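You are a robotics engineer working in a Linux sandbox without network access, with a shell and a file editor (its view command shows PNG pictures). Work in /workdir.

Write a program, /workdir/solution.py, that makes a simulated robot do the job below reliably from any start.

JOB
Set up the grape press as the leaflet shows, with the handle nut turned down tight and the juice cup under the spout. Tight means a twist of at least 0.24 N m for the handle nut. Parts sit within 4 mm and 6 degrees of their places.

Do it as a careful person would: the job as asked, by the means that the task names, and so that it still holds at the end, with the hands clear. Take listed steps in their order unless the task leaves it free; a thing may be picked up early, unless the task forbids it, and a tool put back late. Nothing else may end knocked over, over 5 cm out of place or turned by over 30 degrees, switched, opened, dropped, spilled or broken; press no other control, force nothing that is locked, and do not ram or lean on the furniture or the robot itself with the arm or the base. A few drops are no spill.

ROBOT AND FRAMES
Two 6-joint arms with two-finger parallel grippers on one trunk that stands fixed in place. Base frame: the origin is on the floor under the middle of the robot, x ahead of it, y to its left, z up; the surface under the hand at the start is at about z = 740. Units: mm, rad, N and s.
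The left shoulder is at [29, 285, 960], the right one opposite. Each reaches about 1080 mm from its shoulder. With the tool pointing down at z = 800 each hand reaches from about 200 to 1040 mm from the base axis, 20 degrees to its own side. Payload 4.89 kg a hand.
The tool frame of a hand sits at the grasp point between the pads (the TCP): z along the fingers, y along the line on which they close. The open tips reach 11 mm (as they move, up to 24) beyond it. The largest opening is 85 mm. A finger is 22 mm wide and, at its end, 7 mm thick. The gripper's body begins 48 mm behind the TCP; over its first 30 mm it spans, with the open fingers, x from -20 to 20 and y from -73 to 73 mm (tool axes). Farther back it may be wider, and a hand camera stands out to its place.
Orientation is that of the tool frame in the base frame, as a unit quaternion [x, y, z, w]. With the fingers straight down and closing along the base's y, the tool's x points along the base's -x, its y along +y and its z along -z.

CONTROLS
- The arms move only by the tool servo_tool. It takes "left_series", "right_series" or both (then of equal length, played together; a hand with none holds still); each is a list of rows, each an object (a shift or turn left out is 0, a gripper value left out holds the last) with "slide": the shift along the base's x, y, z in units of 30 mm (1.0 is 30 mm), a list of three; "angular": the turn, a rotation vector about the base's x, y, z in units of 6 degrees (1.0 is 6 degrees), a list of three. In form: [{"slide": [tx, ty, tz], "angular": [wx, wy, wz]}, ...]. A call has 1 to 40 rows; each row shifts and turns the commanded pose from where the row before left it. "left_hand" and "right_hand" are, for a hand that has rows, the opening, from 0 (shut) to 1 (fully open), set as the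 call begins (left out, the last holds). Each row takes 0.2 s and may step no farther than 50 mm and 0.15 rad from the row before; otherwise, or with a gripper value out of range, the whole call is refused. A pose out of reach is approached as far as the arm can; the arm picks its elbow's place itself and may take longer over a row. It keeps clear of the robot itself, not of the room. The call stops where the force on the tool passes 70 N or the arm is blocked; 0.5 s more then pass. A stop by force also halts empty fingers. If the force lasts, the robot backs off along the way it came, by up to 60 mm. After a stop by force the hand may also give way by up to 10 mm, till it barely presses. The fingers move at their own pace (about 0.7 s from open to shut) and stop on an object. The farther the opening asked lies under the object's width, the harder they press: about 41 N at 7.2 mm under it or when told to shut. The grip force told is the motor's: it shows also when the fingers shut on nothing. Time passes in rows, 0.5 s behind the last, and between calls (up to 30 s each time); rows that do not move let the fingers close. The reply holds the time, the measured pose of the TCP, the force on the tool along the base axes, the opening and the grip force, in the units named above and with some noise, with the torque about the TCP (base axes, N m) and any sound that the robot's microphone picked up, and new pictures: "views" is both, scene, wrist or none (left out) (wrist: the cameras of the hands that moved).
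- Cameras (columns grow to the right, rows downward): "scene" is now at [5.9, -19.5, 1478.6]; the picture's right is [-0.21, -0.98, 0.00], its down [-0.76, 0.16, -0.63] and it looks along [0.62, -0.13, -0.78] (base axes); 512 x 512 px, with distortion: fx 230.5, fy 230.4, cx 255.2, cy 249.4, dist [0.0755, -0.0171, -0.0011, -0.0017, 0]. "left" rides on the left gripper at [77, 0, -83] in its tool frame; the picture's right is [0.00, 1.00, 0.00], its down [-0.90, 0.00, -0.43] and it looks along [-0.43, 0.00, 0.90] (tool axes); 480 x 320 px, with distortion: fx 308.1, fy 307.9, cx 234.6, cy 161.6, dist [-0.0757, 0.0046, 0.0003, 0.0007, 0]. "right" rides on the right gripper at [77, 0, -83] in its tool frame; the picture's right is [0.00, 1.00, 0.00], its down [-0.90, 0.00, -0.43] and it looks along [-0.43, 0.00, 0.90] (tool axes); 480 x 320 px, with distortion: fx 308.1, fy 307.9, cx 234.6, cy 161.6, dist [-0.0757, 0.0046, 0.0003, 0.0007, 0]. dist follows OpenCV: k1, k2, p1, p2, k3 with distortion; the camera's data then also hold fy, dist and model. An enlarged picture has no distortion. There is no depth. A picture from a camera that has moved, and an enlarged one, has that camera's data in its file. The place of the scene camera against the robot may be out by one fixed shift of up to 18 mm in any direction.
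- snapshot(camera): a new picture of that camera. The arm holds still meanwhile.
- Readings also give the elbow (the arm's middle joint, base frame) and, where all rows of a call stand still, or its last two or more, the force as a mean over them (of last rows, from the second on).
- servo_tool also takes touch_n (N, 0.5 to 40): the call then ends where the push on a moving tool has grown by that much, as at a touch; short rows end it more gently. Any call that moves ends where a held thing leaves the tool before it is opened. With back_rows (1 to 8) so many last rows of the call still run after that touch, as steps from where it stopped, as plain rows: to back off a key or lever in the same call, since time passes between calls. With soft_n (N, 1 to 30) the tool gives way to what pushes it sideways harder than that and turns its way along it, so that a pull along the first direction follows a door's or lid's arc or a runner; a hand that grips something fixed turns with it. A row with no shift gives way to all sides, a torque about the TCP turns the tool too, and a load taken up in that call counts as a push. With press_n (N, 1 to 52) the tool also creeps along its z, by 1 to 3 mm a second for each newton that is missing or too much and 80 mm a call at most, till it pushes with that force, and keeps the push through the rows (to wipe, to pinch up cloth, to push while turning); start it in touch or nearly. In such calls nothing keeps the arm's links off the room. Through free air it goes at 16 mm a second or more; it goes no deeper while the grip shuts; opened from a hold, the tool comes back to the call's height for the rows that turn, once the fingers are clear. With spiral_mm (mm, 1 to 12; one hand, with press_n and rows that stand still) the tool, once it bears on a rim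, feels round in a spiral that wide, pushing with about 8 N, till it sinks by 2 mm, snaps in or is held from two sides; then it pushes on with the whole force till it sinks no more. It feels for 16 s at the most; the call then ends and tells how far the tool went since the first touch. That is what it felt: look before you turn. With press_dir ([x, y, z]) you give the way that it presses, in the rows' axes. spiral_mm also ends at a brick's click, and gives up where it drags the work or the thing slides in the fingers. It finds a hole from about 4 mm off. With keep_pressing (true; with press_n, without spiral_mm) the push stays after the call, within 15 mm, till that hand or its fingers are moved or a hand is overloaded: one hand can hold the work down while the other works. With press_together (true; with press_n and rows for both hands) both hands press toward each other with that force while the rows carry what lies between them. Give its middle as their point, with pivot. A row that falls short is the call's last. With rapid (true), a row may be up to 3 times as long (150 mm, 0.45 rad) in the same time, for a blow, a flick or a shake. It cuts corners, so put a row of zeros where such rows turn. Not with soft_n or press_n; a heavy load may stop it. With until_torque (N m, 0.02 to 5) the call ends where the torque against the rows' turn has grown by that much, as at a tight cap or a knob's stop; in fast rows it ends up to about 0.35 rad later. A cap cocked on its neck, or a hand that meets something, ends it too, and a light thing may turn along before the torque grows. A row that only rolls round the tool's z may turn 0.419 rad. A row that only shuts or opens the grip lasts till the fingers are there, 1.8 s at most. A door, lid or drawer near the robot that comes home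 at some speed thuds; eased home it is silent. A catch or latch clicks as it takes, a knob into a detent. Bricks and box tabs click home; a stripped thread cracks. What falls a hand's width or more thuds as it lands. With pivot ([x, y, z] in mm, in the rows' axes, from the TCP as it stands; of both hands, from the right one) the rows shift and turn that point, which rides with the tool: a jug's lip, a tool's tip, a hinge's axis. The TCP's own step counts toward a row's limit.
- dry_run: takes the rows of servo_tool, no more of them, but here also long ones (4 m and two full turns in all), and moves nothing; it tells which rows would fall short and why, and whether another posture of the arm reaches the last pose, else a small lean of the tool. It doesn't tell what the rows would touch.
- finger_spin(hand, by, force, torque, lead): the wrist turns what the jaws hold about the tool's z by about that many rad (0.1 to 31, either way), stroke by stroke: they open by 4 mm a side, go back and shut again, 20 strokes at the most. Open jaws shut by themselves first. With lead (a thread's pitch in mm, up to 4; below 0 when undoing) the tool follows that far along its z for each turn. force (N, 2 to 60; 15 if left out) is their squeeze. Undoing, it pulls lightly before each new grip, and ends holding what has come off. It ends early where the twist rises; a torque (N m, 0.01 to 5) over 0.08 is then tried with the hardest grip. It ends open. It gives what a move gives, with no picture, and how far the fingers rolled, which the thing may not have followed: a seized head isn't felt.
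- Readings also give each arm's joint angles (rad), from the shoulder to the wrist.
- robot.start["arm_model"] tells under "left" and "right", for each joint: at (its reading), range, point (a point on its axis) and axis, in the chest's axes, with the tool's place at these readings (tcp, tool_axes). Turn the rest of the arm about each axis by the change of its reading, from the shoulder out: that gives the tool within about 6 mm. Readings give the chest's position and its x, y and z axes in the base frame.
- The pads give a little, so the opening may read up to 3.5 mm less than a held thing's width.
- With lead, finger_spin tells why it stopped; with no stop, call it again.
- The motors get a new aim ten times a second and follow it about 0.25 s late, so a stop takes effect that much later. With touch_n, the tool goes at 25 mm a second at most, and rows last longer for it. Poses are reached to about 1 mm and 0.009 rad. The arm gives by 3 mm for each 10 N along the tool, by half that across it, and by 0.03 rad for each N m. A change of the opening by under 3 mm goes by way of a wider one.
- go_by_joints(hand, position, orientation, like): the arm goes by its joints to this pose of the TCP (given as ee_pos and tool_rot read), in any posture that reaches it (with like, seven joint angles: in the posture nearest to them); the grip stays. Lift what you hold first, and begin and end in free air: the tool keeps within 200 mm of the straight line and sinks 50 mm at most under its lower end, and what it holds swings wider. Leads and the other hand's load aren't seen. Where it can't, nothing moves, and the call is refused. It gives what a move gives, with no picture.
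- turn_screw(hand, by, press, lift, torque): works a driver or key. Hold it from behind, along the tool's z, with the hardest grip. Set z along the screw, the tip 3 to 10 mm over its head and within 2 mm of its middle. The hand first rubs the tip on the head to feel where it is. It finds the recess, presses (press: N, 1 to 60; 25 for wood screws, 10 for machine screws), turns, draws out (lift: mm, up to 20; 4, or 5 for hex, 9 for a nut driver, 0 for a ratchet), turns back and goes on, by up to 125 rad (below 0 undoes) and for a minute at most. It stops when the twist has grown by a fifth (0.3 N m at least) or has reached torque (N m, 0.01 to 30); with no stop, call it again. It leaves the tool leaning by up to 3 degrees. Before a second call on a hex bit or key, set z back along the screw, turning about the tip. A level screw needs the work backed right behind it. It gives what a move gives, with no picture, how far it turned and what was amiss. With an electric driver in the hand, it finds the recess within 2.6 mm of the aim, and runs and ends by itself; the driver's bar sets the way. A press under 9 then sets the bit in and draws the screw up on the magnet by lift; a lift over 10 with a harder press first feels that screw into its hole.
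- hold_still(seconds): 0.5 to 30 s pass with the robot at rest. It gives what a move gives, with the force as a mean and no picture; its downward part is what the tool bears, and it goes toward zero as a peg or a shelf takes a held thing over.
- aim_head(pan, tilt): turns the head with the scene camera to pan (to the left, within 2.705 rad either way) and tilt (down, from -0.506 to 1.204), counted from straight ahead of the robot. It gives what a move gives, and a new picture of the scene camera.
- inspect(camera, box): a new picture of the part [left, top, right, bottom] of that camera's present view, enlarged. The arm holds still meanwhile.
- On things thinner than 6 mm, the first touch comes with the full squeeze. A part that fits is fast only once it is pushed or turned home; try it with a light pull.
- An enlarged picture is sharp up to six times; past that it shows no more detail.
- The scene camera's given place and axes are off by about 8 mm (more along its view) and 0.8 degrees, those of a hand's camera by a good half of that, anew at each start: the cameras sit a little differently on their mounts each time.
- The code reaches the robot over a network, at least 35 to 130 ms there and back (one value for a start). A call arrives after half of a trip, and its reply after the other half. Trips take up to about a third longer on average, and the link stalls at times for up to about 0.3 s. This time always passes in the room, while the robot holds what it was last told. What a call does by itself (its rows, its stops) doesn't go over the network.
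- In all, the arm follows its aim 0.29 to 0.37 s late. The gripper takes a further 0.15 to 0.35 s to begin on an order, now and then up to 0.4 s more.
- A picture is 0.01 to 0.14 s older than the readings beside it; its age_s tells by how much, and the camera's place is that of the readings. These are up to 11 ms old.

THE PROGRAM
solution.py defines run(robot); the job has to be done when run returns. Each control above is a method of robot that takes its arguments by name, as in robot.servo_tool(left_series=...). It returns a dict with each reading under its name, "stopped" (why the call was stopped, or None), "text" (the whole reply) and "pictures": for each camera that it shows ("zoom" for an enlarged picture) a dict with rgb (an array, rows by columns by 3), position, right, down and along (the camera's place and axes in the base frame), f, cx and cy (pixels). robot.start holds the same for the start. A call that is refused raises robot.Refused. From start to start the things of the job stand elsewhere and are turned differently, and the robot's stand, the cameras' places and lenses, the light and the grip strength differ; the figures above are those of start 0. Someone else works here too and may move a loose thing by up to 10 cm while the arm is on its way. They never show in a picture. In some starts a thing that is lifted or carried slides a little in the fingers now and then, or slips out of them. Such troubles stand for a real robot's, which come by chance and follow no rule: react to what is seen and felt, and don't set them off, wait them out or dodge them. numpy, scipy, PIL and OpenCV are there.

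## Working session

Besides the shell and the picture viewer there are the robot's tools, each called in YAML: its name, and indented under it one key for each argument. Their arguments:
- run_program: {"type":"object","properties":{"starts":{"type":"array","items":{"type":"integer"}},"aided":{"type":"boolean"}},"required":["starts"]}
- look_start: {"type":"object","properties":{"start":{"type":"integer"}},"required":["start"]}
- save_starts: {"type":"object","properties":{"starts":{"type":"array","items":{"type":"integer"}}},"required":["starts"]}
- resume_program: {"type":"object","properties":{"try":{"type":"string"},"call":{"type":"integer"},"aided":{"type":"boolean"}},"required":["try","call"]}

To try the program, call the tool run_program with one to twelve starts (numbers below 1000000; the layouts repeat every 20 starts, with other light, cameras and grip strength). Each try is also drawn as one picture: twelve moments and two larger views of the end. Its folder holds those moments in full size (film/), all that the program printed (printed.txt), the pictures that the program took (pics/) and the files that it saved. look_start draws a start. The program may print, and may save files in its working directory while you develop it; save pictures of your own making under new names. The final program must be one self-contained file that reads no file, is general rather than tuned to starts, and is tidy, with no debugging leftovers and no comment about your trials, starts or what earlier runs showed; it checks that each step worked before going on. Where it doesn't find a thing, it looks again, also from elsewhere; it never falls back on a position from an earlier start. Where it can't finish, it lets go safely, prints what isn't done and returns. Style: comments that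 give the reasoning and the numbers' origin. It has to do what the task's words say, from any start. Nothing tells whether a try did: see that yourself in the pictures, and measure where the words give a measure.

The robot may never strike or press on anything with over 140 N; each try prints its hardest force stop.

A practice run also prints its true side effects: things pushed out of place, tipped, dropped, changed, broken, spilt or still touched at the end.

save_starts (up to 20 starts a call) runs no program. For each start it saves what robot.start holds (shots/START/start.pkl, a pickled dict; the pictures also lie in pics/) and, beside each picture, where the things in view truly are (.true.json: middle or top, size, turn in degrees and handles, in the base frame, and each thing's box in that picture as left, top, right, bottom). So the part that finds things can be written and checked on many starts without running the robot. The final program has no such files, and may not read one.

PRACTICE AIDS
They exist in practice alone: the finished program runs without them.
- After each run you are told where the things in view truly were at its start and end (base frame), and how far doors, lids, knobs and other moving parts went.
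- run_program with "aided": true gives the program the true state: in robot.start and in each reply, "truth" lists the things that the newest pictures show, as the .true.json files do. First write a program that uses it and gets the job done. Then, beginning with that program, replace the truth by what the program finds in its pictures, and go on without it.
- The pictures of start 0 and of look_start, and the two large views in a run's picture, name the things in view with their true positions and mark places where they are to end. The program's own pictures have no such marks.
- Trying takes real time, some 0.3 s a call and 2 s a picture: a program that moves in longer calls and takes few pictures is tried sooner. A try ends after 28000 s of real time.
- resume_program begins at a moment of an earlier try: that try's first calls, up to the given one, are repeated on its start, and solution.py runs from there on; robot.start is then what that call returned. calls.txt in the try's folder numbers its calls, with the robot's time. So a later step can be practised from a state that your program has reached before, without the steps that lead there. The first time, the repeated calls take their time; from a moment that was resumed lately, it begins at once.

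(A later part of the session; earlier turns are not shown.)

```bash
cd /workdir && cat src/40_arm.py src/50_survey.py
```

```text
# ---------------------------------------------------------------- the arms

class Hold:
    """How a part sits in a hand. It is upright when the tool has this lean and roll; then its
    own frame lies at offset (ahead, left, up) from the TCP."""

    def __init__(self, kind, width, lean, offset, roll=0.0):
        self.kind, self.width, self.lean, self.roll = kind, width, lean, roll
        self.offset = np.array(offset, float)

    def seen_at(self, pose, place, R):
        """The hold in which the part has this place and these axes at this tool pose."""
        to_hand = rot(*pose[3:]).T
        x, y, z = to_hand @ R[:, 2]
        lean, roll = np.degrees([np.arcsin(x), np.arctan2(y, z)])
        offset = rot(0, lean, roll) @ to_hand @ (place - pose[:3])
        return Hold(self.kind, self.width, lean, offset, roll)

    def tool(self, place, heading):
        """The tool pose that has the part upright at this place."""
        return np.r_[place - rot(heading) @ self.offset, heading, self.lean, self.roll]

    def part(self, pose):
        """The part's place and axes at this tool pose."""
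        R = rot(*pose[3:]) @ rot(0, self.lean, self.roll).T
        return pose[:3] + R @ self.offset, R

    def point(self):
        """The part's place in the tool frame."""
        return (rot(0, self.lean, self.roll) @ DOWN).T @ self.offset


class Hand:
    """One arm: its pose, its reach, its moves and its camera."""

    def __init__(self, link, name):
        self.link, self.name = link, name
        self.side = 1 if name == "left" else -1
        self.mount, self.cast = np.zeros(6), None
        self.room = self.foot = self.hold = None    # foot: the room's, as this hand measures it
        start = link.reply
        # The pose reading lies a constant millimetre or so off the frame of the camera's places.
        self.bias = np.zeros(3)
        now = self.pose()
        self.bias = start["pictures"][name]["position"] - now[:3] - axes(now) @ CAMERA

    # Link lengths from robot.start["arm_model"].
    SHOULDER, UPPER, FORE, OFFSET, WRIST, TOOL = (60.0, 420.0, 960.0), 425.0, 392.0, 127.0, 100.0, 242.0

    def read(self, what):
        return self.link.reply[f"{self.name}_{what}"]

    def pose(self):
        R = Rotation.from_quat(self.read("tool_rot")).as_matrix()
        pose = np.r_[self.read("ee_pos") + self.bias, angles(R)]
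        middle = self.azimuth(pose)
        pose[3] = middle + wrap(pose[3] - middle)       # the wrist cannot pass the far side
        return pose

    def shoulder(self):
        return np.array(self.SHOULDER) * (1, self.side, 1)

    def azimuth(self, point):
        """The heading of the arm's plane when the wrist is over that point."""
        out = point[:3] - self.shoulder()
        return bearing(out) + self.side * np.degrees(
            np.arcsin(min(1.0, self.OFFSET / np.hypot(*out[:2]))))

    def links(self, pose):
        """The reach to spare at this pose, and points along the wrist and the forearm."""
        z = axes(pose)[:, 2]
        wrist = pose[:3] - self.TOOL * z
        ahead = way(self.azimuth(wrist))
        across = np.cross(UP, ahead)
        knuckle = wrist - self.WRIST * unit(np.cross(z, across))
        end = knuckle + self.side * self.OFFSET * across
        span = np.linalg.norm(end - self.shoulder())
        bend = np.arccos(np.clip((self.FORE ** 2 + span ** 2 - self.UPPER ** 2)
                                 / (2 * self.FORE * span), -1, 1))
        back = unit(self.shoulder() - end)
        forearm = np.cos(bend) * back + np.sin(bend) * np.cross(across, back)
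        points = [wrist, knuckle, (knuckle + end) / 2, end, end + 90 * forearm, end + 180 * forearm]
        return self.UPPER + self.FORE - span, np.array(points)

    def spare(self, pose):
        return self.links(pose)[0]

    def balls(self, pose, opening):
        """Balls that fill the gripper and the wrist (58 mm round its axes) at this pose."""
        tool, arm = gripper_balls(opening), self.links(pose)[1]
        return np.vstack([np.c_[tool[:, :3] @ axes(pose).T + pose[:3], tool[:, 3]],
                          np.c_[arm, np.full(len(arm), 58.0)]])

    def reaches(self, pose):
        # The last joint turns 175 degrees either way from the arm's plane.
        return self.spare(pose) > 6 and abs(pose[3] - self.azimuth(pose)) < 160

    def travel(self, goal, opening=None):
        """Goes to the goal by the shortest route that is in reach and keeps clear of the room."""
        start, room, hold = self.pose(), self.room, self.hold
        width = hold.width if hold else max(self.read("width"), opening or 0)
        solids, hull = room.solids(), hold.kind.hull() if hold else None

        def gap(pose, headroom=0.0):
            if not self.reaches(pose):
                return -np.inf
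            balls = self.balls(pose, width)
            if hold:
                place, R = hold.part(pose)
                balls = np.vstack([balls, np.c_[hull @ R.T + place, np.zeros(len(hull))]])
            lowest = (balls[:, 2] - balls[:, 3]).min() - room.foot[2]
            return min(room.clearance(balls, solids), lowest - headroom)

        # Level legs keep 12 mm off what is known and 80 mm over the table, for what is not;
        # upright legs may stay as close as their ends are.
        headroom = 68.0 if apart(start, goal) > 60 else 0.0
        close = [min(gap(end) - 1, 5.0) for end in (start, goal)]
        routes = [[start, start, goal, goal]]
        for z in np.r_[start[2], goal[2], np.arange(min(start[2], goal[2]) + 25, TABLE + 480, 25)]:
            up, over = raised(start, z - start[2]), raised(goal, z - goal[2])
            routes.append([start, up, over, goal])
            routes += [[start, up, np.r_[(room.foot + 150 * way(a))[:2], z, turned], over, goal]
                       for a in range(0, 360, 45) for turned in (goal[3:], (start + goal)[3:] / 2)]
        routes.sort(key=lambda route: np.linalg.norm(np.diff(route, axis=0)[:, :3], axis=1).sum())
        for route in routes:
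            if (all(gap(pose, headroom) > 12 for pose in route[1:-1])
                    and all(gap(pose, headroom) > 12 for pose in steps(route[1:-1], 15, 6))
                    and all(gap(pose) > least for leg, least in zip((route[:2], route[-2:]), close)
                            for pose in steps(leg, 10, 6))):
                return self.must(self.move(*route[1:], step=30 if hold else 45, opening=opening))
        raise Trouble(f"the {self.name} arm has no clear way to {np.round(goal[:3])}")

    def servo(self, rows, opening=None, **options):
        """Plays rows of (shift in mm, turn in degrees); gives why it stopped, or None."""
        series = [{"slide": [float(v) / 30 for v in shift], "angular": [float(v) / 6 for v in turn]}
                  for shift, turn in rows]
        if opening is not None:
            options[f"{self.name}_hand"] = float(np.clip(opening / 85, 0, 1))
        for i in range(0, len(series), 40):
            reply = self.link.call("servo_tool", **{f"{self.name}_series": series[i:i + 40]},
                                   **options)
            if self.hold and self.read("width") < self.hold.width - PAD_GIVE:
                raise Trouble("the fingers have closed on less than they held")
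            if reply["stopped"]:
                return reply["stopped"]
        return None

    def move(self, *poses, step=40.0, **options):
        """Goes through the poses on straight lines, and lets the arm come to rest."""
        rows = []
        for leg in zip([self.pose(), *poses], poses):
            path = steps(leg, step, 7.0)
            if np.abs(leg[1] - leg[0]).max() > 0.01:
                # The arm lags by a row and a half; a still row keeps it from cutting the corner.
                rows += [(b[:3] - a[:3], turn_between(a, b)) for a, b in zip(path, path[1:])] + [STILL]
        return self.servo(rows + [STILL], **options)

    def settle(self, goal, point=np.zeros(3), within=0.5):
        """Corrects the pose till that point of the tool is where the goal has it.

        A move lands about 1 mm and half a degree off, so smaller turns are not worth making."""
        for _ in range(5):
            now = self.pose()
            turn = turn_between(now, goal)
            miss = goal[:3] + axes(goal) @ point - now[:3] - axes(now) @ point
            if np.linalg.norm(turn) > 0.8:
                self.move(goal)
            elif np.hypot(*miss[:2]) > within or abs(miss[2]) > 2 * within:
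                self.servo([(0.8 * miss, np.zeros(3)), STILL])
            else:
                return

    def shift(self, by, step=20.0, **options):
        count = max(1, int(np.ceil(np.linalg.norm(by) / step)))
        return self.servo([(np.asarray(by) / count, np.zeros(3))] * count + [STILL], **options)

    def must(self, stopped):
        if stopped:
            raise Trouble(f"the {self.name} arm was stopped: {stopped}")

    def look(self, points=None):
        """A picture; with points, enlarged on the part of the view that holds them."""
        pose, box = self.pose(), None
        if points is not None:
            view = dict(self.link.start["pictures"][self.name],
                        position=pose[:3] + axes(pose) @ CAMERA)
            view["right"], view["down"], view["along"] = (axes(pose) @ CAMERA_AXES).T
            box = zoom_box(Picture(view, self.mount), points)
        pic = Picture(self.link.picture(self.name, box), self.mount, self.cast)
        pic.balls = self.balls(pose, self.read("width"))
        return pic

    def grip(self, opening):
        """Sets the opening; the fingers take up to 1.4 s to start and to get there."""
        self.servo([STILL] * 4, opening=opening)
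        return self.read("width")


STILL = (np.zeros(3), np.zeros(3))
PAD_GIVE = 4.5      # a held thing may read 3.5 mm too narrow, and its size is known to 1 mm
CAMERA_AXES = rot(0, CAMERA_TILT) @ rot(90)


def turn_between(a, b):
    return Rotation.from_matrix(axes(b) @ axes(a).T).as_rotvec(degrees=True)


def steps(poses, length, angle):
    """The poses with more put between them, at most that length and angle apart."""
    path = [poses[0]]
    for a, b in zip(poses, poses[1:]):
        count = int(np.ceil(max(np.linalg.norm(b[:3] - a[:3]) / length,
                                np.linalg.norm(b[3:] - a[3:]) / angle, 1)))
        path += [a + (b - a) * (i + 1) / count for i in range(count)]
    return path


def zoom_box(pic, points):
    """The box with the picture's shape round these points; None if it would hardly enlarge."""
    size = np.array(pic.rgb.shape[1::-1], float)
    uv = np.clip(pic.project(points), 0, size)
    share = max(((uv.max(0) - uv.min(0) + 8) / size).max(), 1 / 5)
    if share > 0.85:
        return None
    corner = np.clip((uv.max(0) + uv.min(0) - share * size) / 2, 0, size * (1 - share))
    return [int(v) for v in (*corner, *(corner + share * size))]


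def view_pose(target, distance, heading, slant):
    """The tool pose whose camera looks at the target, slant degrees off the vertical."""
    pose = np.array([0, 0, 0, heading, slant - CAMERA_TILT, 0.0])
    R = axes(pose)
    pose[:3] = target - distance * (R @ CAMERA_AXES)[:, 2] - R @ CAMERA
    return pose


class Link:
    """The robot, with its newest readings."""

    def __init__(self, robot):
        self.robot, self.start, self.reply = robot, robot.start, robot.start

    def call(self, control, **arguments):
        try:
            reply = getattr(self.robot, control)(**arguments)
        except self.robot.Refused as refusal:
            raise Trouble(f"{control} was refused: {refusal}") from refusal
        if "left_ee_pos" in reply:
            self.reply = reply
        return reply

    def picture(self, camera, box=None):
        if box is None:
            return self.call("snapshot", camera=camera)["pictures"][camera]
        return self.call("inspect", camera=camera, box=box)["pictures"]["zoom"]




# ---------------------------------------------------------------- finding things

# A sighting's quality is the share of a part's edges and colour that show. A look-alike has up
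# to half of them in a wide picture, and less in an enlarged one, where edges are told apart.
SURE, SURE_ENLARGED, POSSIBLE = 0.7, 0.55, 0.4


class Scout:
    """Both hands, and what their cameras have found out about the room."""

    def __init__(self, robot):
        self.link = Link(robot)
        self.hands = [Hand(self.link, "left"), Hand(self.link, "right")]
        self.busy = self.room = None
        self.loose = []         # the parts that wait to be fitted

    def add(self, thing):
        self.loose.append(thing)
        self.room.things.append(thing)

    def remove(self, thing):
        self.loose.remove(thing)
        self.room.things.remove(thing)

    def park(self, hand):
        """Takes the hand high up to its own side, out of the head camera's view of the table."""
        goal = np.array([420, hand.side * 520, TABLE + 360, 0, 0, 0.0])
        if hand.room:
            hand.travel(goal)
        else:
            hand.must(hand.move(raised(hand.pose(), max(0, goal[2] - hand.pose()[2])), goal))

    def use(self, hand):
        """Only one hand is at the press at a time."""
        if self.busy not in (None, hand):
            self.park(self.busy)
        self.busy = hand

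    def view(self, hand, target, distance, turn=0.0, slant=20.0):
        """Brings the camera to look at the target; a flatter view takes less reach."""
        heading = hand.azimuth(target) + turn
        while hand.spare(view_pose(target, distance, heading, slant)) < 25 and slant < 70:
            slant += 3
        self.use(hand)
        hand.travel(view_pose(target, distance, heading, slant), 85)

    def measure_press(self, hand, near):
        """Views the socket ring from several sides, which also calibrates the hand's camera.

        Views from far and near tell a shift of the camera from a turn."""
        pics, rings, half = [], [], 60
        for turn, slant, distance in ((0, 25, 370), (65, 45, 330), (0, 58, 330), (0, 55, 215),
                                      (-65, 45, 330), (-20, 25, 450)):
            if distance < 300 and not rings:
                break       # it is not safe to go near a thing that has not been measured
            self.view(hand, near, distance, turn, slant)
            pic = hand.look(circle(RING_OUT + half / 2 + 5, 0).points + near)
            ring = find_ring(pic, near, half)
            if ring is not None:
                pics.append(pic)
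                rings.append(ring)
                near, half = np.r_[ring[:2], TABLE + RING], 15
        if len(rings) < 3:
            raise Trouble(f"the socket ring showed in only {len(rings)} views")
        hand.mount, ring, miss = calibrate(pics, rings)
        if miss > 1.0:
            raise Trouble(f"the views of the socket ring differ by {miss:.1f} pixels")
        hand.foot = np.r_[ring[:2], ring[2] - RING]
        hand.cast = hand.look().cast        # the last view has much bare table in it
        return ring

    def pans(self):
        """Places where the head camera sees a pan; the head turns when those are used up."""
        for pan in (None, 0.0, -0.5, 0.5):
            for hand in self.hands:
                self.park(hand)
            if pan is not None:
                self.link.call("aim_head", pan=pan, tilt=0.75)
            yield from pan_candidates(Picture(self.link.picture("scene")))

    def find_press(self):
        for near in self.pans():
            self.room = self.hands[0].room = self.hands[1].room = Room(near)
            try:
                left = self.measure_press(self.hands[0], near)
                self.room.foot = self.hands[0].foot
                right = self.measure_press(self.hands[1], left[:3])
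                break
            except Trouble as trouble:
                print(f"Press: {trouble}; looking again.")
        else:
            raise Trouble("the press was not found")
        self.room.foot = np.mean([hand.foot for hand in self.hands], 0)
        # The sockets give the yaw up to a tenth of a turn; the spout and three feet settle it.
        yaw = left[3] + wrap(right[3] - left[3], 36) / 2
        pic = self.busy.look()
        marks = np.vstack([line((100, 0, 62), (SPOUT_R, 0, 60), 6).points]
                          + [[105 * way(a) + 4 * UP] * 2 for a in (60, 180, 300)])
        self.room.spout = max(yaw + np.arange(0, 360, 36),
                              key=lambda a: pic.share_of("red", marks @ rot(a).T + self.room.foot))

    def look_closely(self, hand, guess):
        """Finds the part within 25 mm of the guess in an enlarged picture, or gives None."""
        kind = guess.kind
        top = Map(hand.look(guess.hull(15)), guess.place, kind.radius + 25,
                  max(0.5, kind.radius / 80))
        return next(iter(find(top, kind, guess.place[2], 1)), None)

    def scan(self, hand, target, kinds, turn):
        """Looks down on the target for these kinds, and gives those that are still missing."""
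        self.view(hand, target, 450, turn)
        top, kinds = Map(hand.look(), target, 330, 1.5), list(kinds)
        for kind in dict.fromkeys(kinds):
            known = [thing for thing in self.room.things if thing.kind is kind]
            for seen in find(top, kind, standing_level(hand, kind), 3 + len(known)):
                if (kind not in kinds or seen.quality < POSSIBLE
                        or any(apart(seen.place, thing.place) < 15 for thing in self.room.things)):
                    continue
                if seen.quality < SURE:
                    seen = self.look_closely(hand, seen)
                    if not seen or seen.quality < SURE_ENLARGED:
                        continue
                kinds.remove(kind)
                self.add(seen)
        return kinds

    def survey(self, kinds, near=None):
        """Looks near that place and then over all the table, till these kinds are found."""
        # A view covers some 600 by 350 mm beside the fingers; these overlap round the press.
        targets = [self.room.foot + (dx, dy, 0) for dx, dy in (
            (-150, -130), (30, -180), (-150, 130), (10, 270), (-150, -300), (-150, 300))]
        if near is not None:
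            targets.insert(0, np.r_[near[:2], self.room.foot[2]])
        for turn in (0, 45, -45):
            for target in targets:
                hand = self.hands[int(target[1] < self.room.foot[1])]
                try:
                    kinds = self.scan(hand, target, kinds, turn - hand.azimuth(target))
                except Trouble as trouble:
                    print(f"Survey: {trouble}; looking from elsewhere.")
                if not kinds:
                    return
        raise Trouble("not found: " + ", ".join(kind.name for kind in kinds))

    def find_staves(self):
        """Looks straight at the rack: seen in part, it can be mistaken by one row of slots."""
        rack = next(thing for thing in self.loose if thing.kind is RACK)
        hand = min(self.hands, key=lambda hand: apart(hand.shoulder(), rack.place))
        self.view(hand, rack.place + 60 * UP, 430)
        again = find(Map(hand.look(), rack.place, 190, 1.5), RACK, hand.foot[2])
        if again and again[0].quality > SURE_ENLARGED:
            rack.place, rack.yaw = again[0].place, again[0].yaw
        for x, y in RACK_SLOTS:
            self.add(Sighting(STAVE, rack.place + rot(rack.yaw) @ (x, y, RACK_FLOOR), rack.yaw))
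        return hand


def standing_level(hand, kind):
    """The height of a waiting part's underside, as this hand measures heights."""
    return hand.foot[2] + (RACK_FLOOR if kind is STAVE else 0.0)
```

```bash
cd /workdir && cat src/60_job.py
```

```text
# ---------------------------------------------------------------- the job

# The spindle rises through a part while it is lowered, so the hand leans out of its way, the
# more the deeper the part goes. The offsets put the pads' middle on the part's axis (on the
# hoop's rim) and leave about 2 mm under the finger tips.
GRIPS = {STRAINER: Hold(STRAINER, 24, 43, (9, 0, -30)), PLATE: Hold(PLATE, 26, 41, (9, 0, -54)),
         SPACER: Hold(SPACER, 48, 32, (8, 0, -28)), WASHER: Hold(WASHER, 36, 0, (0, 0, -24)),
         NUT: Hold(NUT, 30, 0, (0, 0, -27)), STAVE: Hold(STAVE, 10, 36, (7, 0, -112)),
         HOOP: Hold(HOOP, 18, 36, (7, 61, -32)), CUP: Hold(CUP, 52, 36, (8, 0, -36))}

# Each level is the top of the part below; the nut hangs on the thread 10 mm over its seat.
PLATE_SEAT, SPACER_SEATS, WASHER_SEAT, NUT_SEAT, THREAD = 84, (146, 176), 206, 214, 224
HOOP_SEAT = FLOOR + STAVE_L - 20        # its groove is 20 mm deep
CUP_R = SPOUT_R + 2.5                   # the spout's mouth ends just short of the cup's middle
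TIGHT = 0.55                            # N m: the task's 0.24 and six times the reading's noise

# Rounded edges guide a part in from 1.5 mm off, and each move lands up to 1 mm off by chance:
# so the middle is tried twice, and then these places (ahead, left) round it.
PROBES = [(0, 0), (0, 0), (2, 0), (-2, 0), (0, 1.5), (0, -1.5), (4, 0), (-4, 0)]
TRIES = 8


class Seat:
    """Where a part belongs: at offset from the press's foot.

    It is brought in rise mm higher, and meets what guides it mouth mm over the seat."""

    def __init__(self, kind, offset, mouth, rise, headings=range(0, 360, 10)):
        self.kind, self.offset, self.mouth, self.rise = kind, offset, mouth, rise
        self.headings = headings


def on_spindle(kind, level):
    return Seat(kind, level * UP, TIP - level, TIP + 16 - level)


def socket(angle):
    """A stave comes in over those that stand, where the camera also sees all of it."""
    return Seat(STAVE, SOCKET_R * way(angle) + FLOOR * UP, RING - FLOOR, STAVE_L + 15,
                (angle + 90, angle - 90))


class Job(Scout):
    def __init__(self, robot):
        super().__init__(robot)
        self.todo = ["strainer", "pressing plate", "staves", "hoop", "spacers", "washer",
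                     "handle nut", "cup"]
        self.origin = None      # the part that was last reached for, as it stood
        self.heading = 0.0      # and the hand's heading then
        self.lost = False       # whether that part has to be looked for
        self.shunned = []       # (part, heading) where the hand met something unknown

    # -------------------------------------------------------- picking

    def best_heading(self, hand, grip, place, headings, opening, rise, without=()):
        """Of these headings, the one with most room for the hand, and its merit in mm."""
        solids, best = self.room.solids(without), (-np.inf, None)
        middle = hand.azimuth(place)
        for heading in middle + wrap(np.array(headings) - middle):
            pose = grip.tool(place, heading)
            if abs(heading - middle) > 135 or not hand.reaches(raised(pose, rise)):
                continue
            balls = hand.balls(pose, opening)
            if self.room.clearance(balls, solids) < -0.5:
                continue
            # Room round the gripper's body and reach to spare count up to a point, and a
            # straight wrist settles the rest.
            body = balls[np.linalg.norm(balls[:, :3] - pose[:3], axis=1) > 45]
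            merit = (min(self.room.clearance(body, solids), 25) - abs(heading - middle) / 15
                     + min(hand.spare(raised(pose, rise)), 100) / 5)
            best = max(best, (merit, heading), key=lambda option: option[0])
        return best

    def pick_plan(self, hand, thing):
        """The merit, heading and opening for picking this part; a wide opening forgives more."""
        grip, period = GRIPS[thing.kind], thing.kind.period
        bad = [heading for part, heading in self.shunned if part is thing and not period]
        headings = [heading for heading in thing.yaw + np.arange(0, 360, period or 10)
                    if all(abs(wrap(heading - other)) > 35 for other in bad)]
        for opening in grip.width + np.array([14] if thing.kind is STAVE else [26, 12]):
            merit, heading = self.best_heading(hand, grip, thing.place, headings, opening, 75,
                                               [thing])
            if heading is not None:
                break
        return merit, heading, opening

    def put_plan(self, hand, grip, seat):
        """The merit and heading for putting a part in its seat."""
        return self.best_heading(hand, grip, hand.foot + seat.offset, seat.headings,
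                                 grip.width + 12, seat.rise)

    def fetch(self, seat):
        """Lifts a part for this seat with the hand that does both ends of the trip best."""
        if self.lost:
            self.survey([self.origin.kind], self.origin.place)
            self.lost = False
        things = [thing for thing in self.loose if thing.kind is seat.kind]
        # The nearest stands in front of the others, so nothing hides it from the camera.
        for thing in sorted(things, key=lambda thing: thing.place[0]):
            merits = [min(self.pick_plan(hand, thing)[0],
                          self.put_plan(hand, GRIPS[seat.kind], seat)[0]) + 5 * (hand is self.busy)
                      for hand in self.hands]
            if max(merits) > -np.inf:
                hand = self.hands[np.argmax(merits)]
                self.grasp(hand, thing)
                return hand.must(hand.shift(30 * UP, step=10))
        self.shunned = []
        raise Trouble("no hand has room to take it there")

    def grasp(self, hand, thing):
        """Measures the part from close by, comes down round it by feel and shuts the fingers."""
        kind, grip = thing.kind, GRIPS[thing.kind]
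        _, heading, opening = self.pick_plan(hand, thing)
        if heading is None:
            raise Trouble("the hand has no room round it")
        self.origin, self.heading = thing, heading
        self.use(hand)
        # A leaning hand stands back, so that the fingers hide none of the part.
        back = (kind.radius + 5) * way(heading) * (grip.lean > 0)
        hand.travel(grip.tool(thing.place + 70 * UP - back, heading), opening)
        pic = hand.look(thing.hull(5))
        seen = refine(pic, kind, np.r_[thing.place[:2], standing_level(hand, kind)], thing.yaw, 4)
        seen = refine(pic, kind, seen.place, seen.yaw, 2)
        if seen.quality < 0.3:      # the bare table's grain matches a tenth of the edges
            self.remove(thing)
            self.lost = True
            raise Trouble("it is not where it was seen")
        thing.place, thing.yaw = seen.place, seen.yaw
        if kind.period:
            heading += wrap(seen.yaw - heading, kind.period)
        goal = grip.tool(seen.place, heading)
        if hand.move(raised(goal, 55), step=20) or hand.move(goal, step=5, touch_n=6):
            self.shunned.append((thing, heading))
            raise Trouble(f"the hand met something {hand.pose()[2] - goal[2]:.0f} mm over it")
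        hand.settle(goal, grip.point())
        width = hand.grip(0)
        self.remove(thing)
        if not -PAD_GIVE < width - grip.width < 2:
            self.lost = True
            hand.grip(opening)
            raise Trouble(f"the fingers shut to {width:.0f} mm, not to {grip.width} mm")
        hand.hold = grip.seen_at(hand.pose(), seen.place, np.eye(3))
        hand.hold.offset[1], hand.hold.roll = grip.offset[1], 0.0       # the pads centre it

    def release(self, hand, wider=12):
        hold, hand.hold = hand.hold, None
        hand.grip(hold.width + wider)

    def set_down(self, hand):
        """Puts the held part back where it stood."""
        with suppress(Trouble):
            hand.travel(hand.hold.tool(self.origin.place + 25 * UP, self.heading))
        hand.shift((self.room.foot[2] - hand.pose()[2]) * UP, step=4, touch_n=8)
        self.release(hand)
        hand.shift(35 * UP, step=10)
        self.lost = True

    # -------------------------------------------------------- fitting

    def check_hold(self, hand):
        """Measures the part in the fingers: it may have slid down or turned about the pads."""
        hold, pose, pic = hand.hold, hand.pose(), hand.look()
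        place, R = hold.part(pose)
        # The hoop is pinched on its sloping rim, so it can tip sideways too.
        leeway = (2, 1, 4, 4 if hold.kind is HOOP else 1, 3, 1 * bool(hold.kind.period))
        fits = []
        for slide, swing in product((0, -6, 6), (0, -5, 5)):
            turn = Rotation.from_rotvec(swing * R[:, 1], degrees=True).as_matrix()
            guess = pose[:3] + turn @ (place - pose[:3]) + slide * UP
            fits.append(locate(pic, hold.kind, guess, turn @ R, leeway, 4, pose[:3]))
        # A pose far from the expected one has to match clearly better to be believed.
        seen, turned, share = max(fits, key=lambda f: f[2] - 0.01 * np.linalg.norm(f[0] - place))
        # Changes under 2 mm and 2 degrees are no more than the fit's own error.
        if share > SURE_ENLARGED and (np.linalg.norm(seen - place) > 2 or tilt(R.T @ turned) > 2):
            hand.hold = hold.seen_at(pose, seen, turned)
        return share

    def lower(self, hand, seat, heading):
        """Brings the held part into its seat by feel, and gives its height over the seat."""
        hold, place = hand.hold, hand.foot + seat.offset

        def height():
            return hold.part(hand.pose())[0][2] - place[2]

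        # Dragging a part over a rim would turn it in the fingers, so it is lifted in between.
        for ahead, left in PROBES:
            goal = hold.tool(place + rot(heading) @ (ahead, left, seat.mouth + 4), heading)
            hand.must(hand.move(goal, step=5, touch_n=8))
            hand.settle(goal, hold.point())
            hand.shift(-13 * UP, step=2.5, touch_n=10)
            if height() < seat.mouth - 6:
                break
            hand.shift((seat.mouth + 4 - height()) * UP)
        else:
            raise Trouble("it bears on the rim wherever it is tried")
        # The arm gives by 3 mm for 10 N, so aiming 5 mm too deep presses the part home.
        for _ in range(3):
            hand.shift(-(height() + 5) * UP, step=4, touch_n=12)
            if height() < 3:
                break
        return height()

    def put(self, hand, seat):
        _, heading = self.put_plan(hand, hand.hold, seat)
        if heading is not None:
            hand.travel(hand.hold.tool(hand.foot + seat.offset + seat.rise * UP, heading))
        if heading is None or self.check_hold(hand) < 0.35:
            self.set_down(hand)
            raise Trouble("it sits askew in the fingers")
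        height = self.lower(hand, seat, heading)
        if seat.kind is HOOP:
            # Its far side can rest on a stave while the near side is home.
            self.check_hold(hand)
            place, R = hand.hold.part(hand.pose())
            height = place[2] - hand.foot[2] - HOOP_SEAT
            if tilt(R) > 4:
                raise Trouble(f"it lies {tilt(R):.0f} degrees askew on the staves")
        # A part that is on the spindle falls the last bit by itself.
        if not -5 < height < (4 if seat.kind in (STAVE, HOOP) else 10):
            raise Trouble(f"it stops {height:.0f} mm over its seat")
        self.release(hand)
        self.room.things.append(Sighting(seat.kind, self.room.foot + seat.offset, heading))
        hand.shift(32 * UP, step=10)

    def sight(self, hand, kind, offset, slant=35):
        """Looks for a part at this offset from the press's foot, from up to three sides."""
        place = hand.foot + offset
        for turn in (0, 40, -40):
            self.view(hand, place + kind.height * UP, 300, turn, slant)
            seen = self.look_closely(hand, Sighting(kind, place, 0))
            if seen and seen.quality > POSSIBLE:
                return seen
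        return None

    def recover(self, seat, start_over):
        """Frees the hand after trouble. Tells whether the part has fallen into its seat."""
        hand = self.busy
        hold, hand.hold = hand.hold, None
        width = hand.grip(0) if hold else 0
        place = hold.part(hand.pose())[0] if hold else None
        hand.shift(30 * UP, step=5, touch_n=15)
        if width > 3:
            start_over |= width < hold.width - PAD_GIVE
            hand.hold, hold.width = hold, width
            if start_over:
                self.set_down(hand)
        elif hold:
            if apart(place, hand.foot + seat.offset) < 15:
                seen = self.sight(hand, seat.kind, seat.offset)
                if seen and apart(seen.place, hand.foot + seat.offset) < 3:
                    self.room.things.append(seen)
                    return True
            self.origin.place[:2], self.lost = place[:2], True
        return False

    def install(self, seat, put=None):
        """Fetches a part and fits it, and tries again where a check fails."""
        for attempt in range(TRIES):
            try:
                if not self.busy.hold:
                    self.fetch(seat)
                return (put or self.put)(self.busy, seat)
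            except Trouble as trouble:
                print(f"{seat.kind.name}: {trouble}")
            with suppress(Trouble):
                if self.recover(seat, start_over=attempt % 3 == 2):
                    return None
        raise Trouble(f"{TRIES} tries with the {seat.kind.name} failed")

    # -------------------------------------------------------- the nut and the cup

    def screw_down(self, hand, yaw):
        """Turns the nut by half turns till it holds the twist; gives the twist that was read."""
        # The grip takes in the hub at any height on the thread; the open tips clear the handle.
        low, high = (hand.foot + (NUT_SEAT + dz) * UP for dz in (29, 60))
        middle = hand.azimuth(hand.foot)
        # The thread's 10 mm at a pitch of 1.5 are 14 half turns.
        for stroke in range(24):
            # A stroke ends 70 degrees past the wrist's middle, which leaves 80 for tightening.
            heading = middle + 60 + wrap(yaw - middle - 60, 180)
            goal = np.r_[low, heading, 0, 0]
            if stroke:
                hand.must(hand.move(np.r_[high, yaw, 0, 0], np.r_[high, heading, 0, 0]))
            else:
                hand.travel(np.r_[high, heading, 0, 0], 44)
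            hand.must(hand.move(goal, step=5, touch_n=8))
            hand.settle(goal)
            if not -PAD_GIVE < hand.grip(0) - GRIPS[NUT].width < 2:
                raise Trouble(f"the fingers shut to {hand.read('width'):.0f} mm on its hub")
            rows = int(np.ceil((heading - middle + 70) / 15))
            turn = (np.zeros(3), (middle - 70 - heading) / rows * UP)
            # Quick rows stop late, so they only go till the twist begins to rise.
            if hand.servo([turn] * rows + [STILL], press_n=4, until_torque=0.15):
                # Should the hub slip, the handle comes to bear on a finger after 30 degrees.
                for _ in range(20):
                    hand.must(hand.servo([(np.zeros(3), -2 * UP)] * 2 + [STILL] * 3))
                    if hand.read("ft_torque")[2] > TIGHT:
                        return hand.read("ft_torque")[2]
            yaw = hand.pose()[3]
            hand.grip(44)
        raise Trouble("it turns without getting tight")

    def tighten(self):
        hand, nut = self.busy, self.room.things[-1]
        for _ in range(3):
            try:
                seen = self.sight(hand, NUT, (NUT_SEAT + THREAD) / 2 * UP, 20)
                if not seen:
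                    raise Trouble("it does not show on the spindle")
                nut.yaw = seen.yaw
                try:
                    twist = self.screw_down(hand, nut.yaw)
                finally:
                    nut.yaw = hand.pose()[3]
                    hand.grip(44)
                    hand.shift(40 * UP, step=10)
                # Seen at 45 degrees, a nut that is too high seems as far off the spindle.
                seen = self.sight(hand, NUT, NUT_SEAT * UP, 45)
                if not seen or apart(seen.place, hand.foot) > 3.5:
                    raise Trouble("it does not show down on the washer")
                nut.place, nut.yaw = seen.place, seen.yaw
                return print(f"The handle nut holds {twist:.2f} N m.")
            except Trouble as trouble:
                print(f"handle nut: {trouble}")
        raise Trouble("the handle nut could not be tightened")

    def slide_cup(self, hand, place):
        """Takes the cup from where it stands to that place, 3 mm over the table."""
        heading, out = hand.pose()[3], way(hand.pose()[3] + 180)
        hand.shift(-22 * UP, step=2, touch_n=5)
        # Where the cup touches, it stands on the table, however far it has slid in the fingers.
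        place = np.r_[place[:2], hand.hold.part(hand.pose())[0][2] + 4]
        hand.shift(4 * UP)
        goal = hand.hold.tool(place, heading)
        if hand.move(goal, step=4, touch_n=5):
            hand.shift(45 * out, step=5)
            raise Trouble("it met something on its way under the spout")
        hand.settle(goal, hand.hold.point())
        hand.shift(-10 * UP, step=2, touch_n=5)
        self.release(hand, 18)
        hand.shift(35 * out, step=10)
        hand.shift(40 * UP)

    def put_cup(self, hand, seat):
        """The spout hangs 10 mm over the cup's rim, so the cup comes in from the front."""
        _, heading = self.put_plan(hand, hand.hold, seat)
        if heading is None:
            raise Trouble("the hand has no room under the spout")
        place = hand.foot + seat.offset
        hand.travel(hand.hold.tool(place + 45 * way(self.room.spout) + 14 * UP, heading))
        for _ in range(4):
            self.slide_cup(hand, place)
            cup = Sighting(CUP, place, 0)
            self.add(cup)
            seen = self.sight(hand, CUP, seat.offset)
            if not seen:
                self.remove(cup)
                self.origin, self.lost = cup, True
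                raise Trouble("it does not show under the spout")
            # The picture is good to 1 mm, so 2.5 keeps within the task's 4.
            if apart(seen.place, place) < 2.5:
                return
            print(f"juice cup: it stands {apart(seen.place, place):.1f} mm off")
            cup.place = seen.place
            self.grasp(hand, cup)
        self.release(hand, 18)
        raise Trouble("it does not stay in its place")

    # -------------------------------------------------------- the leaflet's steps

    def work(self):
        self.find_press()
        self.survey([STRAINER, PLATE, RACK, HOOP, SPACER, SPACER, WASHER, NUT, CUP])
        stave_hand = self.find_staves()
        # The sockets that the hand by the rack finds hardest come first, while there is room.
        sockets = sorted((socket(self.room.spout + a) for a in range(18, 360, 36)),
                         key=lambda seat: self.put_plan(stave_hand, GRIPS[STAVE], seat)[0])
        for seats in ([on_spindle(STRAINER, FLOOR)], [on_spindle(PLATE, PLATE_SEAT)], sockets,
                      [Seat(HOOP, HOOP_SEAT * UP, 20, TIP + 16 - HOOP_SEAT)],
                      [on_spindle(SPACER, level) for level in SPACER_SEATS],
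                      [on_spindle(WASHER, WASHER_SEAT)]):
            for seat in seats:
                self.install(seat)
            self.todo.pop(0)
        self.install(on_spindle(NUT, THREAD))
        self.tighten()
        self.todo.pop(0)
        self.install(Seat(CUP, CUP_R * way(self.room.spout), 0, 60, [self.room.spout + 180]),
                     self.put_cup)
        self.todo.pop(0)

    def leave(self):
        """Sets down whatever is still held and takes the hand away."""
        hand = self.busy
        if hand and hand.hold:
            self.set_down(hand)
        if hand:
            self.park(hand)
```

```bash
cd /workdir && cat src/70_run.py dev/trace.py dev/tr.sh dev/show.py dev/lib.py dev/data.py; ls; ls runs 2>/dev/null | tail
```

```text
def run(robot):
    job = Job(robot)
    try:
        job.work()
        print("The press is set up.")
    except Trouble as trouble:
        print(f"Stopped: {trouble}. Not done: {', '.join(job.todo)}.")
    try:
        job.leave()
    except Trouble as trouble:
        print(f"The hand could not be taken away: {trouble}.")


import pickle, traceback, time
LOG=[]; OUT=open('trace.txt','w'); JOB=[None]
def fmt(a):
    if isinstance(a,(float,np.floating)): return f'{a:.2f}'
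    if isinstance(a,(list,np.ndarray)):
        try: return str(np.round(np.array(a,float),1 if np.abs(np.array(a,float)).max()>1 else 2))
        except Exception: return str(a)
    return str(a)
def note(*a,**k):
    link=JOB[0].link
    t=f"[{link.calls} t{link.reply['clock']:.0f}] "+' '.join(fmt(x) for x in a)
    OUT.write(t+'\n'); OUT.flush()
    if 'pic' in k:
        p=k.pop('pic'); k['balls']=p.balls; k['pic']=dict(rgb=p.rgb.astype(np.uint8),position=p.p,right=p.R[:,0],down=p.R[:,1],along=p.R[:,2],f=p.f[0],fy=p.f[1],cx=p.c[0],cy=p.c[1],dist=p.dist)
    LOG.append((t,k))
def terr(k,place,R):
    T=[t for t in JOB[0].link.truth if t['name']==k.name]
    return min((np.array(t['centre'])-place-R[:,2]*k.height/2 for t in T),key=np.linalg.norm) if T else None
_locate=locate; FITS=[]
def locate(pic,kind,place,R,leeway,reach=3.0,pivot=None):
    o=_locate(pic,kind,place,R,leeway,reach,pivot)
    if sys._getframe(1).f_code.co_name!='refine': FITS.append((pic,o))
    return o
_check=Job.check_hold
def check_hold(self,hand):
    FITS.clear(); pose=hand.pose(); h0=hand.hold; place,R=h0.part(pose); q=_check(self,hand); kind=h0.kind
    pic,o=next(f for f in FITS if f[1][2]==q)
    note('hold',hand.name[0],kind.name,'shift',R.T@(o[0]-place),'turn',Rotation.from_matrix(R.T@o[1]).as_rotvec(degrees=True),'q',q,'ADOPT' if hand.hold is not h0 else '','truth',terr(kind,*o[:2]),pic=pic,kind=kind.name,place=o[0],R=o[1],place0=place,R0=R,q=q,pivot=pose[:3])
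    return q
Job.check_hold=check_hold
_lower=Job.lower
def lower(self,hand,seat,heading):
    c=self.link.calls; h=_lower(self,hand,seat,heading); note('lowered',seat.kind.name,h,'calls',self.link.calls-c,hand.read('ft_force'),hand.read('grasp_force')); return h
Job.lower=lower
_sight=Job.sight
def sight(self,hand,kind,offset,*a):
    s=_sight(self,hand,kind,offset,*a); note('sight',kind.name,s and s.place-hand.foot-offset,s and s.quality); return s
Job.sight=sight
_mp=Scout.measure_press
def measure_press(self,hand,near):
    r=_mp(self,hand,near); note('cal',hand.name,hand.mount,r); return r
Scout.measure_press=measure_press
_refine=refine
def refine(pic,kind,place,yaw,reach=3.0):
    o=_refine(pic,kind,place,yaw,reach); c=sys._getframe(1).f_code.co_name
    if c!='find' and not (c=='grasp' and reach>2):
        note(c,kind.name,'shift',o.place-place,'yaw',o.yaw-yaw if kind.period else 0,'q',o.quality,'truth',terr(kind,o.place,np.eye(3)),pic=pic,kind=kind.name,place=o.place,R=rot(o.yaw),q=o.quality)
    return o
_find=find
def find(top,kind,level,count=3):
    o=_find(top,kind,level,count)
    if o and o[0].quality>0.4 or top.cell<1.5: note('find',top.cell,kind.name,' '.join(f'{s.quality:.2f}@{s.place[0]:.0f},{s.place[1]:.0f}' for s in o),**(dict(pic=top.pic,kind=kind.name,place=o[0].place,R=rot(o[0].yaw)) if o and top.cell<1.5 else {}))
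    return o
import sys
_call=Link.call
Link.calls=0; Link.truth=[]
def call(self,control,**a):
    r=_call(self,control,**a); self.calls+=1
    if r.get('truth'): self.truth=r['truth']['things'] if isinstance(r['truth'],dict) else r['truth']
    if 'heard' in r.get('text',''): note('SOUND',[l for l in r['text'].splitlines() if 'heard' in l])
    if r.get('stopped') or 'spiral_mm' in a:
        h=JOB[0].busy; s=str(r.get('stopped'))
        note('TOUCH' if 'changed by as much' in s else 'STOP '+s[:150],{k:v for k,v in a.items() if 'series' not in k and k!='press_dir'},h and h.hold and h.hold.part(h.pose())[0]-h.foot,h and h.read('ft_force'),h and h.read('width'))
    return r
Link.call=call
_print=print
def print(*a): note('PRINT',*a); _print(*[str(x)[:130] for x in a],f'[{JOB[0].link.calls}]')
_run=run; _init=Job.__init__
def init(self,robot): JOB[0]=self; _init(self,robot)
Job.__init__=init
def run(robot):
    np.set_printoptions(precision=2,suppress=True,linewidth=200)
    try: _run(robot); note('cpu',time.process_time(),'foot',JOB[0].room.foot,'spout',JOB[0].room.spout)
    except Exception as e: note(traceback.format_exc()); print('CRASH',repr(e)[:300])
    pickle.dump(LOG,open('log.pkl','wb'))
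#!/bin/bash
# tr.sh run [from-pattern]
f=$(ls -d /workdir/runs/$1*|tail -1)/trace.txt
sed -e 's/stopped in row \([0-9]*\) ([a-z]* hand): the force on the tool changed by as much as was asked; the commanded pose now lies on the row.s line, as far along as the tool got/TOUCH\1/' $f | cut -c1-${W:-260}
exec(open('/workdir/dev/lib.py').read())
import re
# show.py run pattern [max] [cols] [scale]
ims=[]; KINDS={k.name:k for k in [*GRIPS,RACK]}
sc=float(sys.argv[5]) if len(sys.argv)>5 else 1
for d in sorted(glob.glob(f'/workdir/runs/{sys.argv[1]}')):
  for t,k in pickle.load(open(d+'/log.pkl','rb')):
    if 'pic' in k and re.search(sys.argv[2],t):
        p=Picture(k['pic'])
        im=cv2.resize(np.ascontiguousarray(p.rgb[...,::-1]).astype(np.uint8),None,fx=sc,fy=sc,interpolation=cv2.INTER_AREA if sc<1 else cv2.INTER_CUBIC)
        if 'kind' in k and k['kind'] in KINDS:
            o=KINDS[k['kind']].outline(k['R'].T@(p.p-k['place'])).placed(k['place'],k['R']).points
            if k.get('balls') is not None: o=o[unhidden(p,o,k['balls'])]
            for u,v in (p.project(o)+0.5)*sc-0.5:
                if -5<u<2000 and -5<v<2000: cv2.circle(im,(int(round(u)),int(round(v))),1 if sc>=0.8 else 0,(0,255,0),-1)
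        if im.shape[0]!=im.shape[1]: im=im[::-1,::-1].copy()
        cv2.putText(im,d.split('start')[1]+t[:34]+(f" q{k['q']:.2f}" if 'q' in k else ''),(2,12),0,0.42,(255,0,255)); ims.append(im)
grid(ims[:int(sys.argv[3]) if len(sys.argv)>3 else 9],int(sys.argv[4]) if len(sys.argv)>4 else 3)
print(len(ims))
import glob,sys,pickle,json,os
sys.path.insert(0,'/workdir/dev')
for _f in sorted(glob.glob('/workdir/src/*.py')): exec(compile(open(_f).read(),_f,'exec'),globals())
np.set_printoptions(precision=2,suppress=True,linewidth=220)
def draw(pic,Ps,s=1.5,cols=((0,255,0),(255,0,255),(0,255,255),(255,255,0))):
    im=cv2.resize(np.ascontiguousarray(pic.rgb[...,::-1]).astype(np.uint8),None,fx=s,fy=s,interpolation=cv2.INTER_CUBIC)
    for k,P in enumerate(Ps):
        if isinstance(P,Outline): P=P.points
        for u,v in (pic.project(P)+0.5)*s-0.5:
            if 0<=u<im.shape[1]-1 and 0<=v<im.shape[0]-1: im[int(round(v)),int(round(u))]=cols[k%len(cols)]
    return im[::-1,::-1].copy() if im.shape[0]!=im.shape[1] else im
def grid(ims,cols,out='/workdir/tmp/a.png'):
    h=max(i.shape[0] for i in ims); w=max(i.shape[1] for i in ims); o=[]
    for i in ims:
        c=np.zeros((h,w,3),np.uint8); c[:i.shape[0],:i.shape[1]]=i; o.append(c)
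    while len(o)%cols: o.append(np.zeros_like(o[0]))
    cv2.imwrite(out,np.vstack([np.hstack(o[i:i+cols]) for i in range(0,len(o),cols)]))
def loadpic(f,m=np.zeros(6)):
    f=f[:-4] if f.endswith('.png') else f
    d=json.load(open(f+'.json')); d['rgb']=cv2.imread(f+'.png')[...,::-1]; return Picture(d,m)
def truth(s):
    T={}
    for c in ['scene','left','right']:
        for t in json.load(open(f'/workdir/shots/{s%20}/pics/000_{c}.true.json'))['things']: T[(t['name'],tuple(t['centre']))]=t
    return list(T.values())
def surveys():
    for d in sorted(glob.glob('/workdir/runs/00[89]_start*')):
        s=int(d.split('start')[1]); log=pickle.load(open(d+'/log.pkl','rb')); pics=[]
        for h in ('left','right'):
            g=log[h]; m=g['mount']
            if s in (5,8,10):
                ps=[Picture(x) for x in g['cal']]; near=np.r_[log['left']['ring'][:2],820]; rs=[find_ring(p,near,20) for p in ps]
                m=calibrate(ps,rs)[0]
            pics+=[Picture(x,m) for x in g['survey']]
        yield s,log['left']['ring'],pics
exec(open('/workdir/dev/lib.py').read())
KINDS={k.name:k for k in GRIPS}
def toolpose(p):
    R=p.R@CAMERA_AXES.T; return p.p-R@CAMERA,R
def samples(runs=('013','016')):
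    for d in sorted(sum([glob.glob(f'/workdir/runs/{r}_*') for r in runs],[])):
        for t,k in pickle.load(open(d+'/log.pkl','rb')):
            if 'kind' not in k or 'pic' not in k: continue
            p=Picture(k['pic']); kind=KINDS[k['kind']]
            if '] close' in t:
                w=min(85,GRIPS[kind].width+(14 if kind is STAVE else 26)); tp,R=toolpose(p); b=gripper_balls(w); b[:,3]+=4
                p.balls=np.c_[b[:,:3]@R.T+tp,b[:,3]]; yield d[-7:],'close',kind,p,k
            elif k['width']>5:
                b=gripper_balls(k['width']); p.balls=np.c_[b[:,:3]@axes(k['pose']).T+k['pose'][:3],b[:,3]]; yield d[-7:],t.split()[4],kind,p,k
dev
pics
runs
shots
solution.py
src
start0
tmp
trace.txt
016_start6
016_start7
016_start9
017_start4
018_start4
018_start9
019_start9
020_start0
020_start2
020_start4
```

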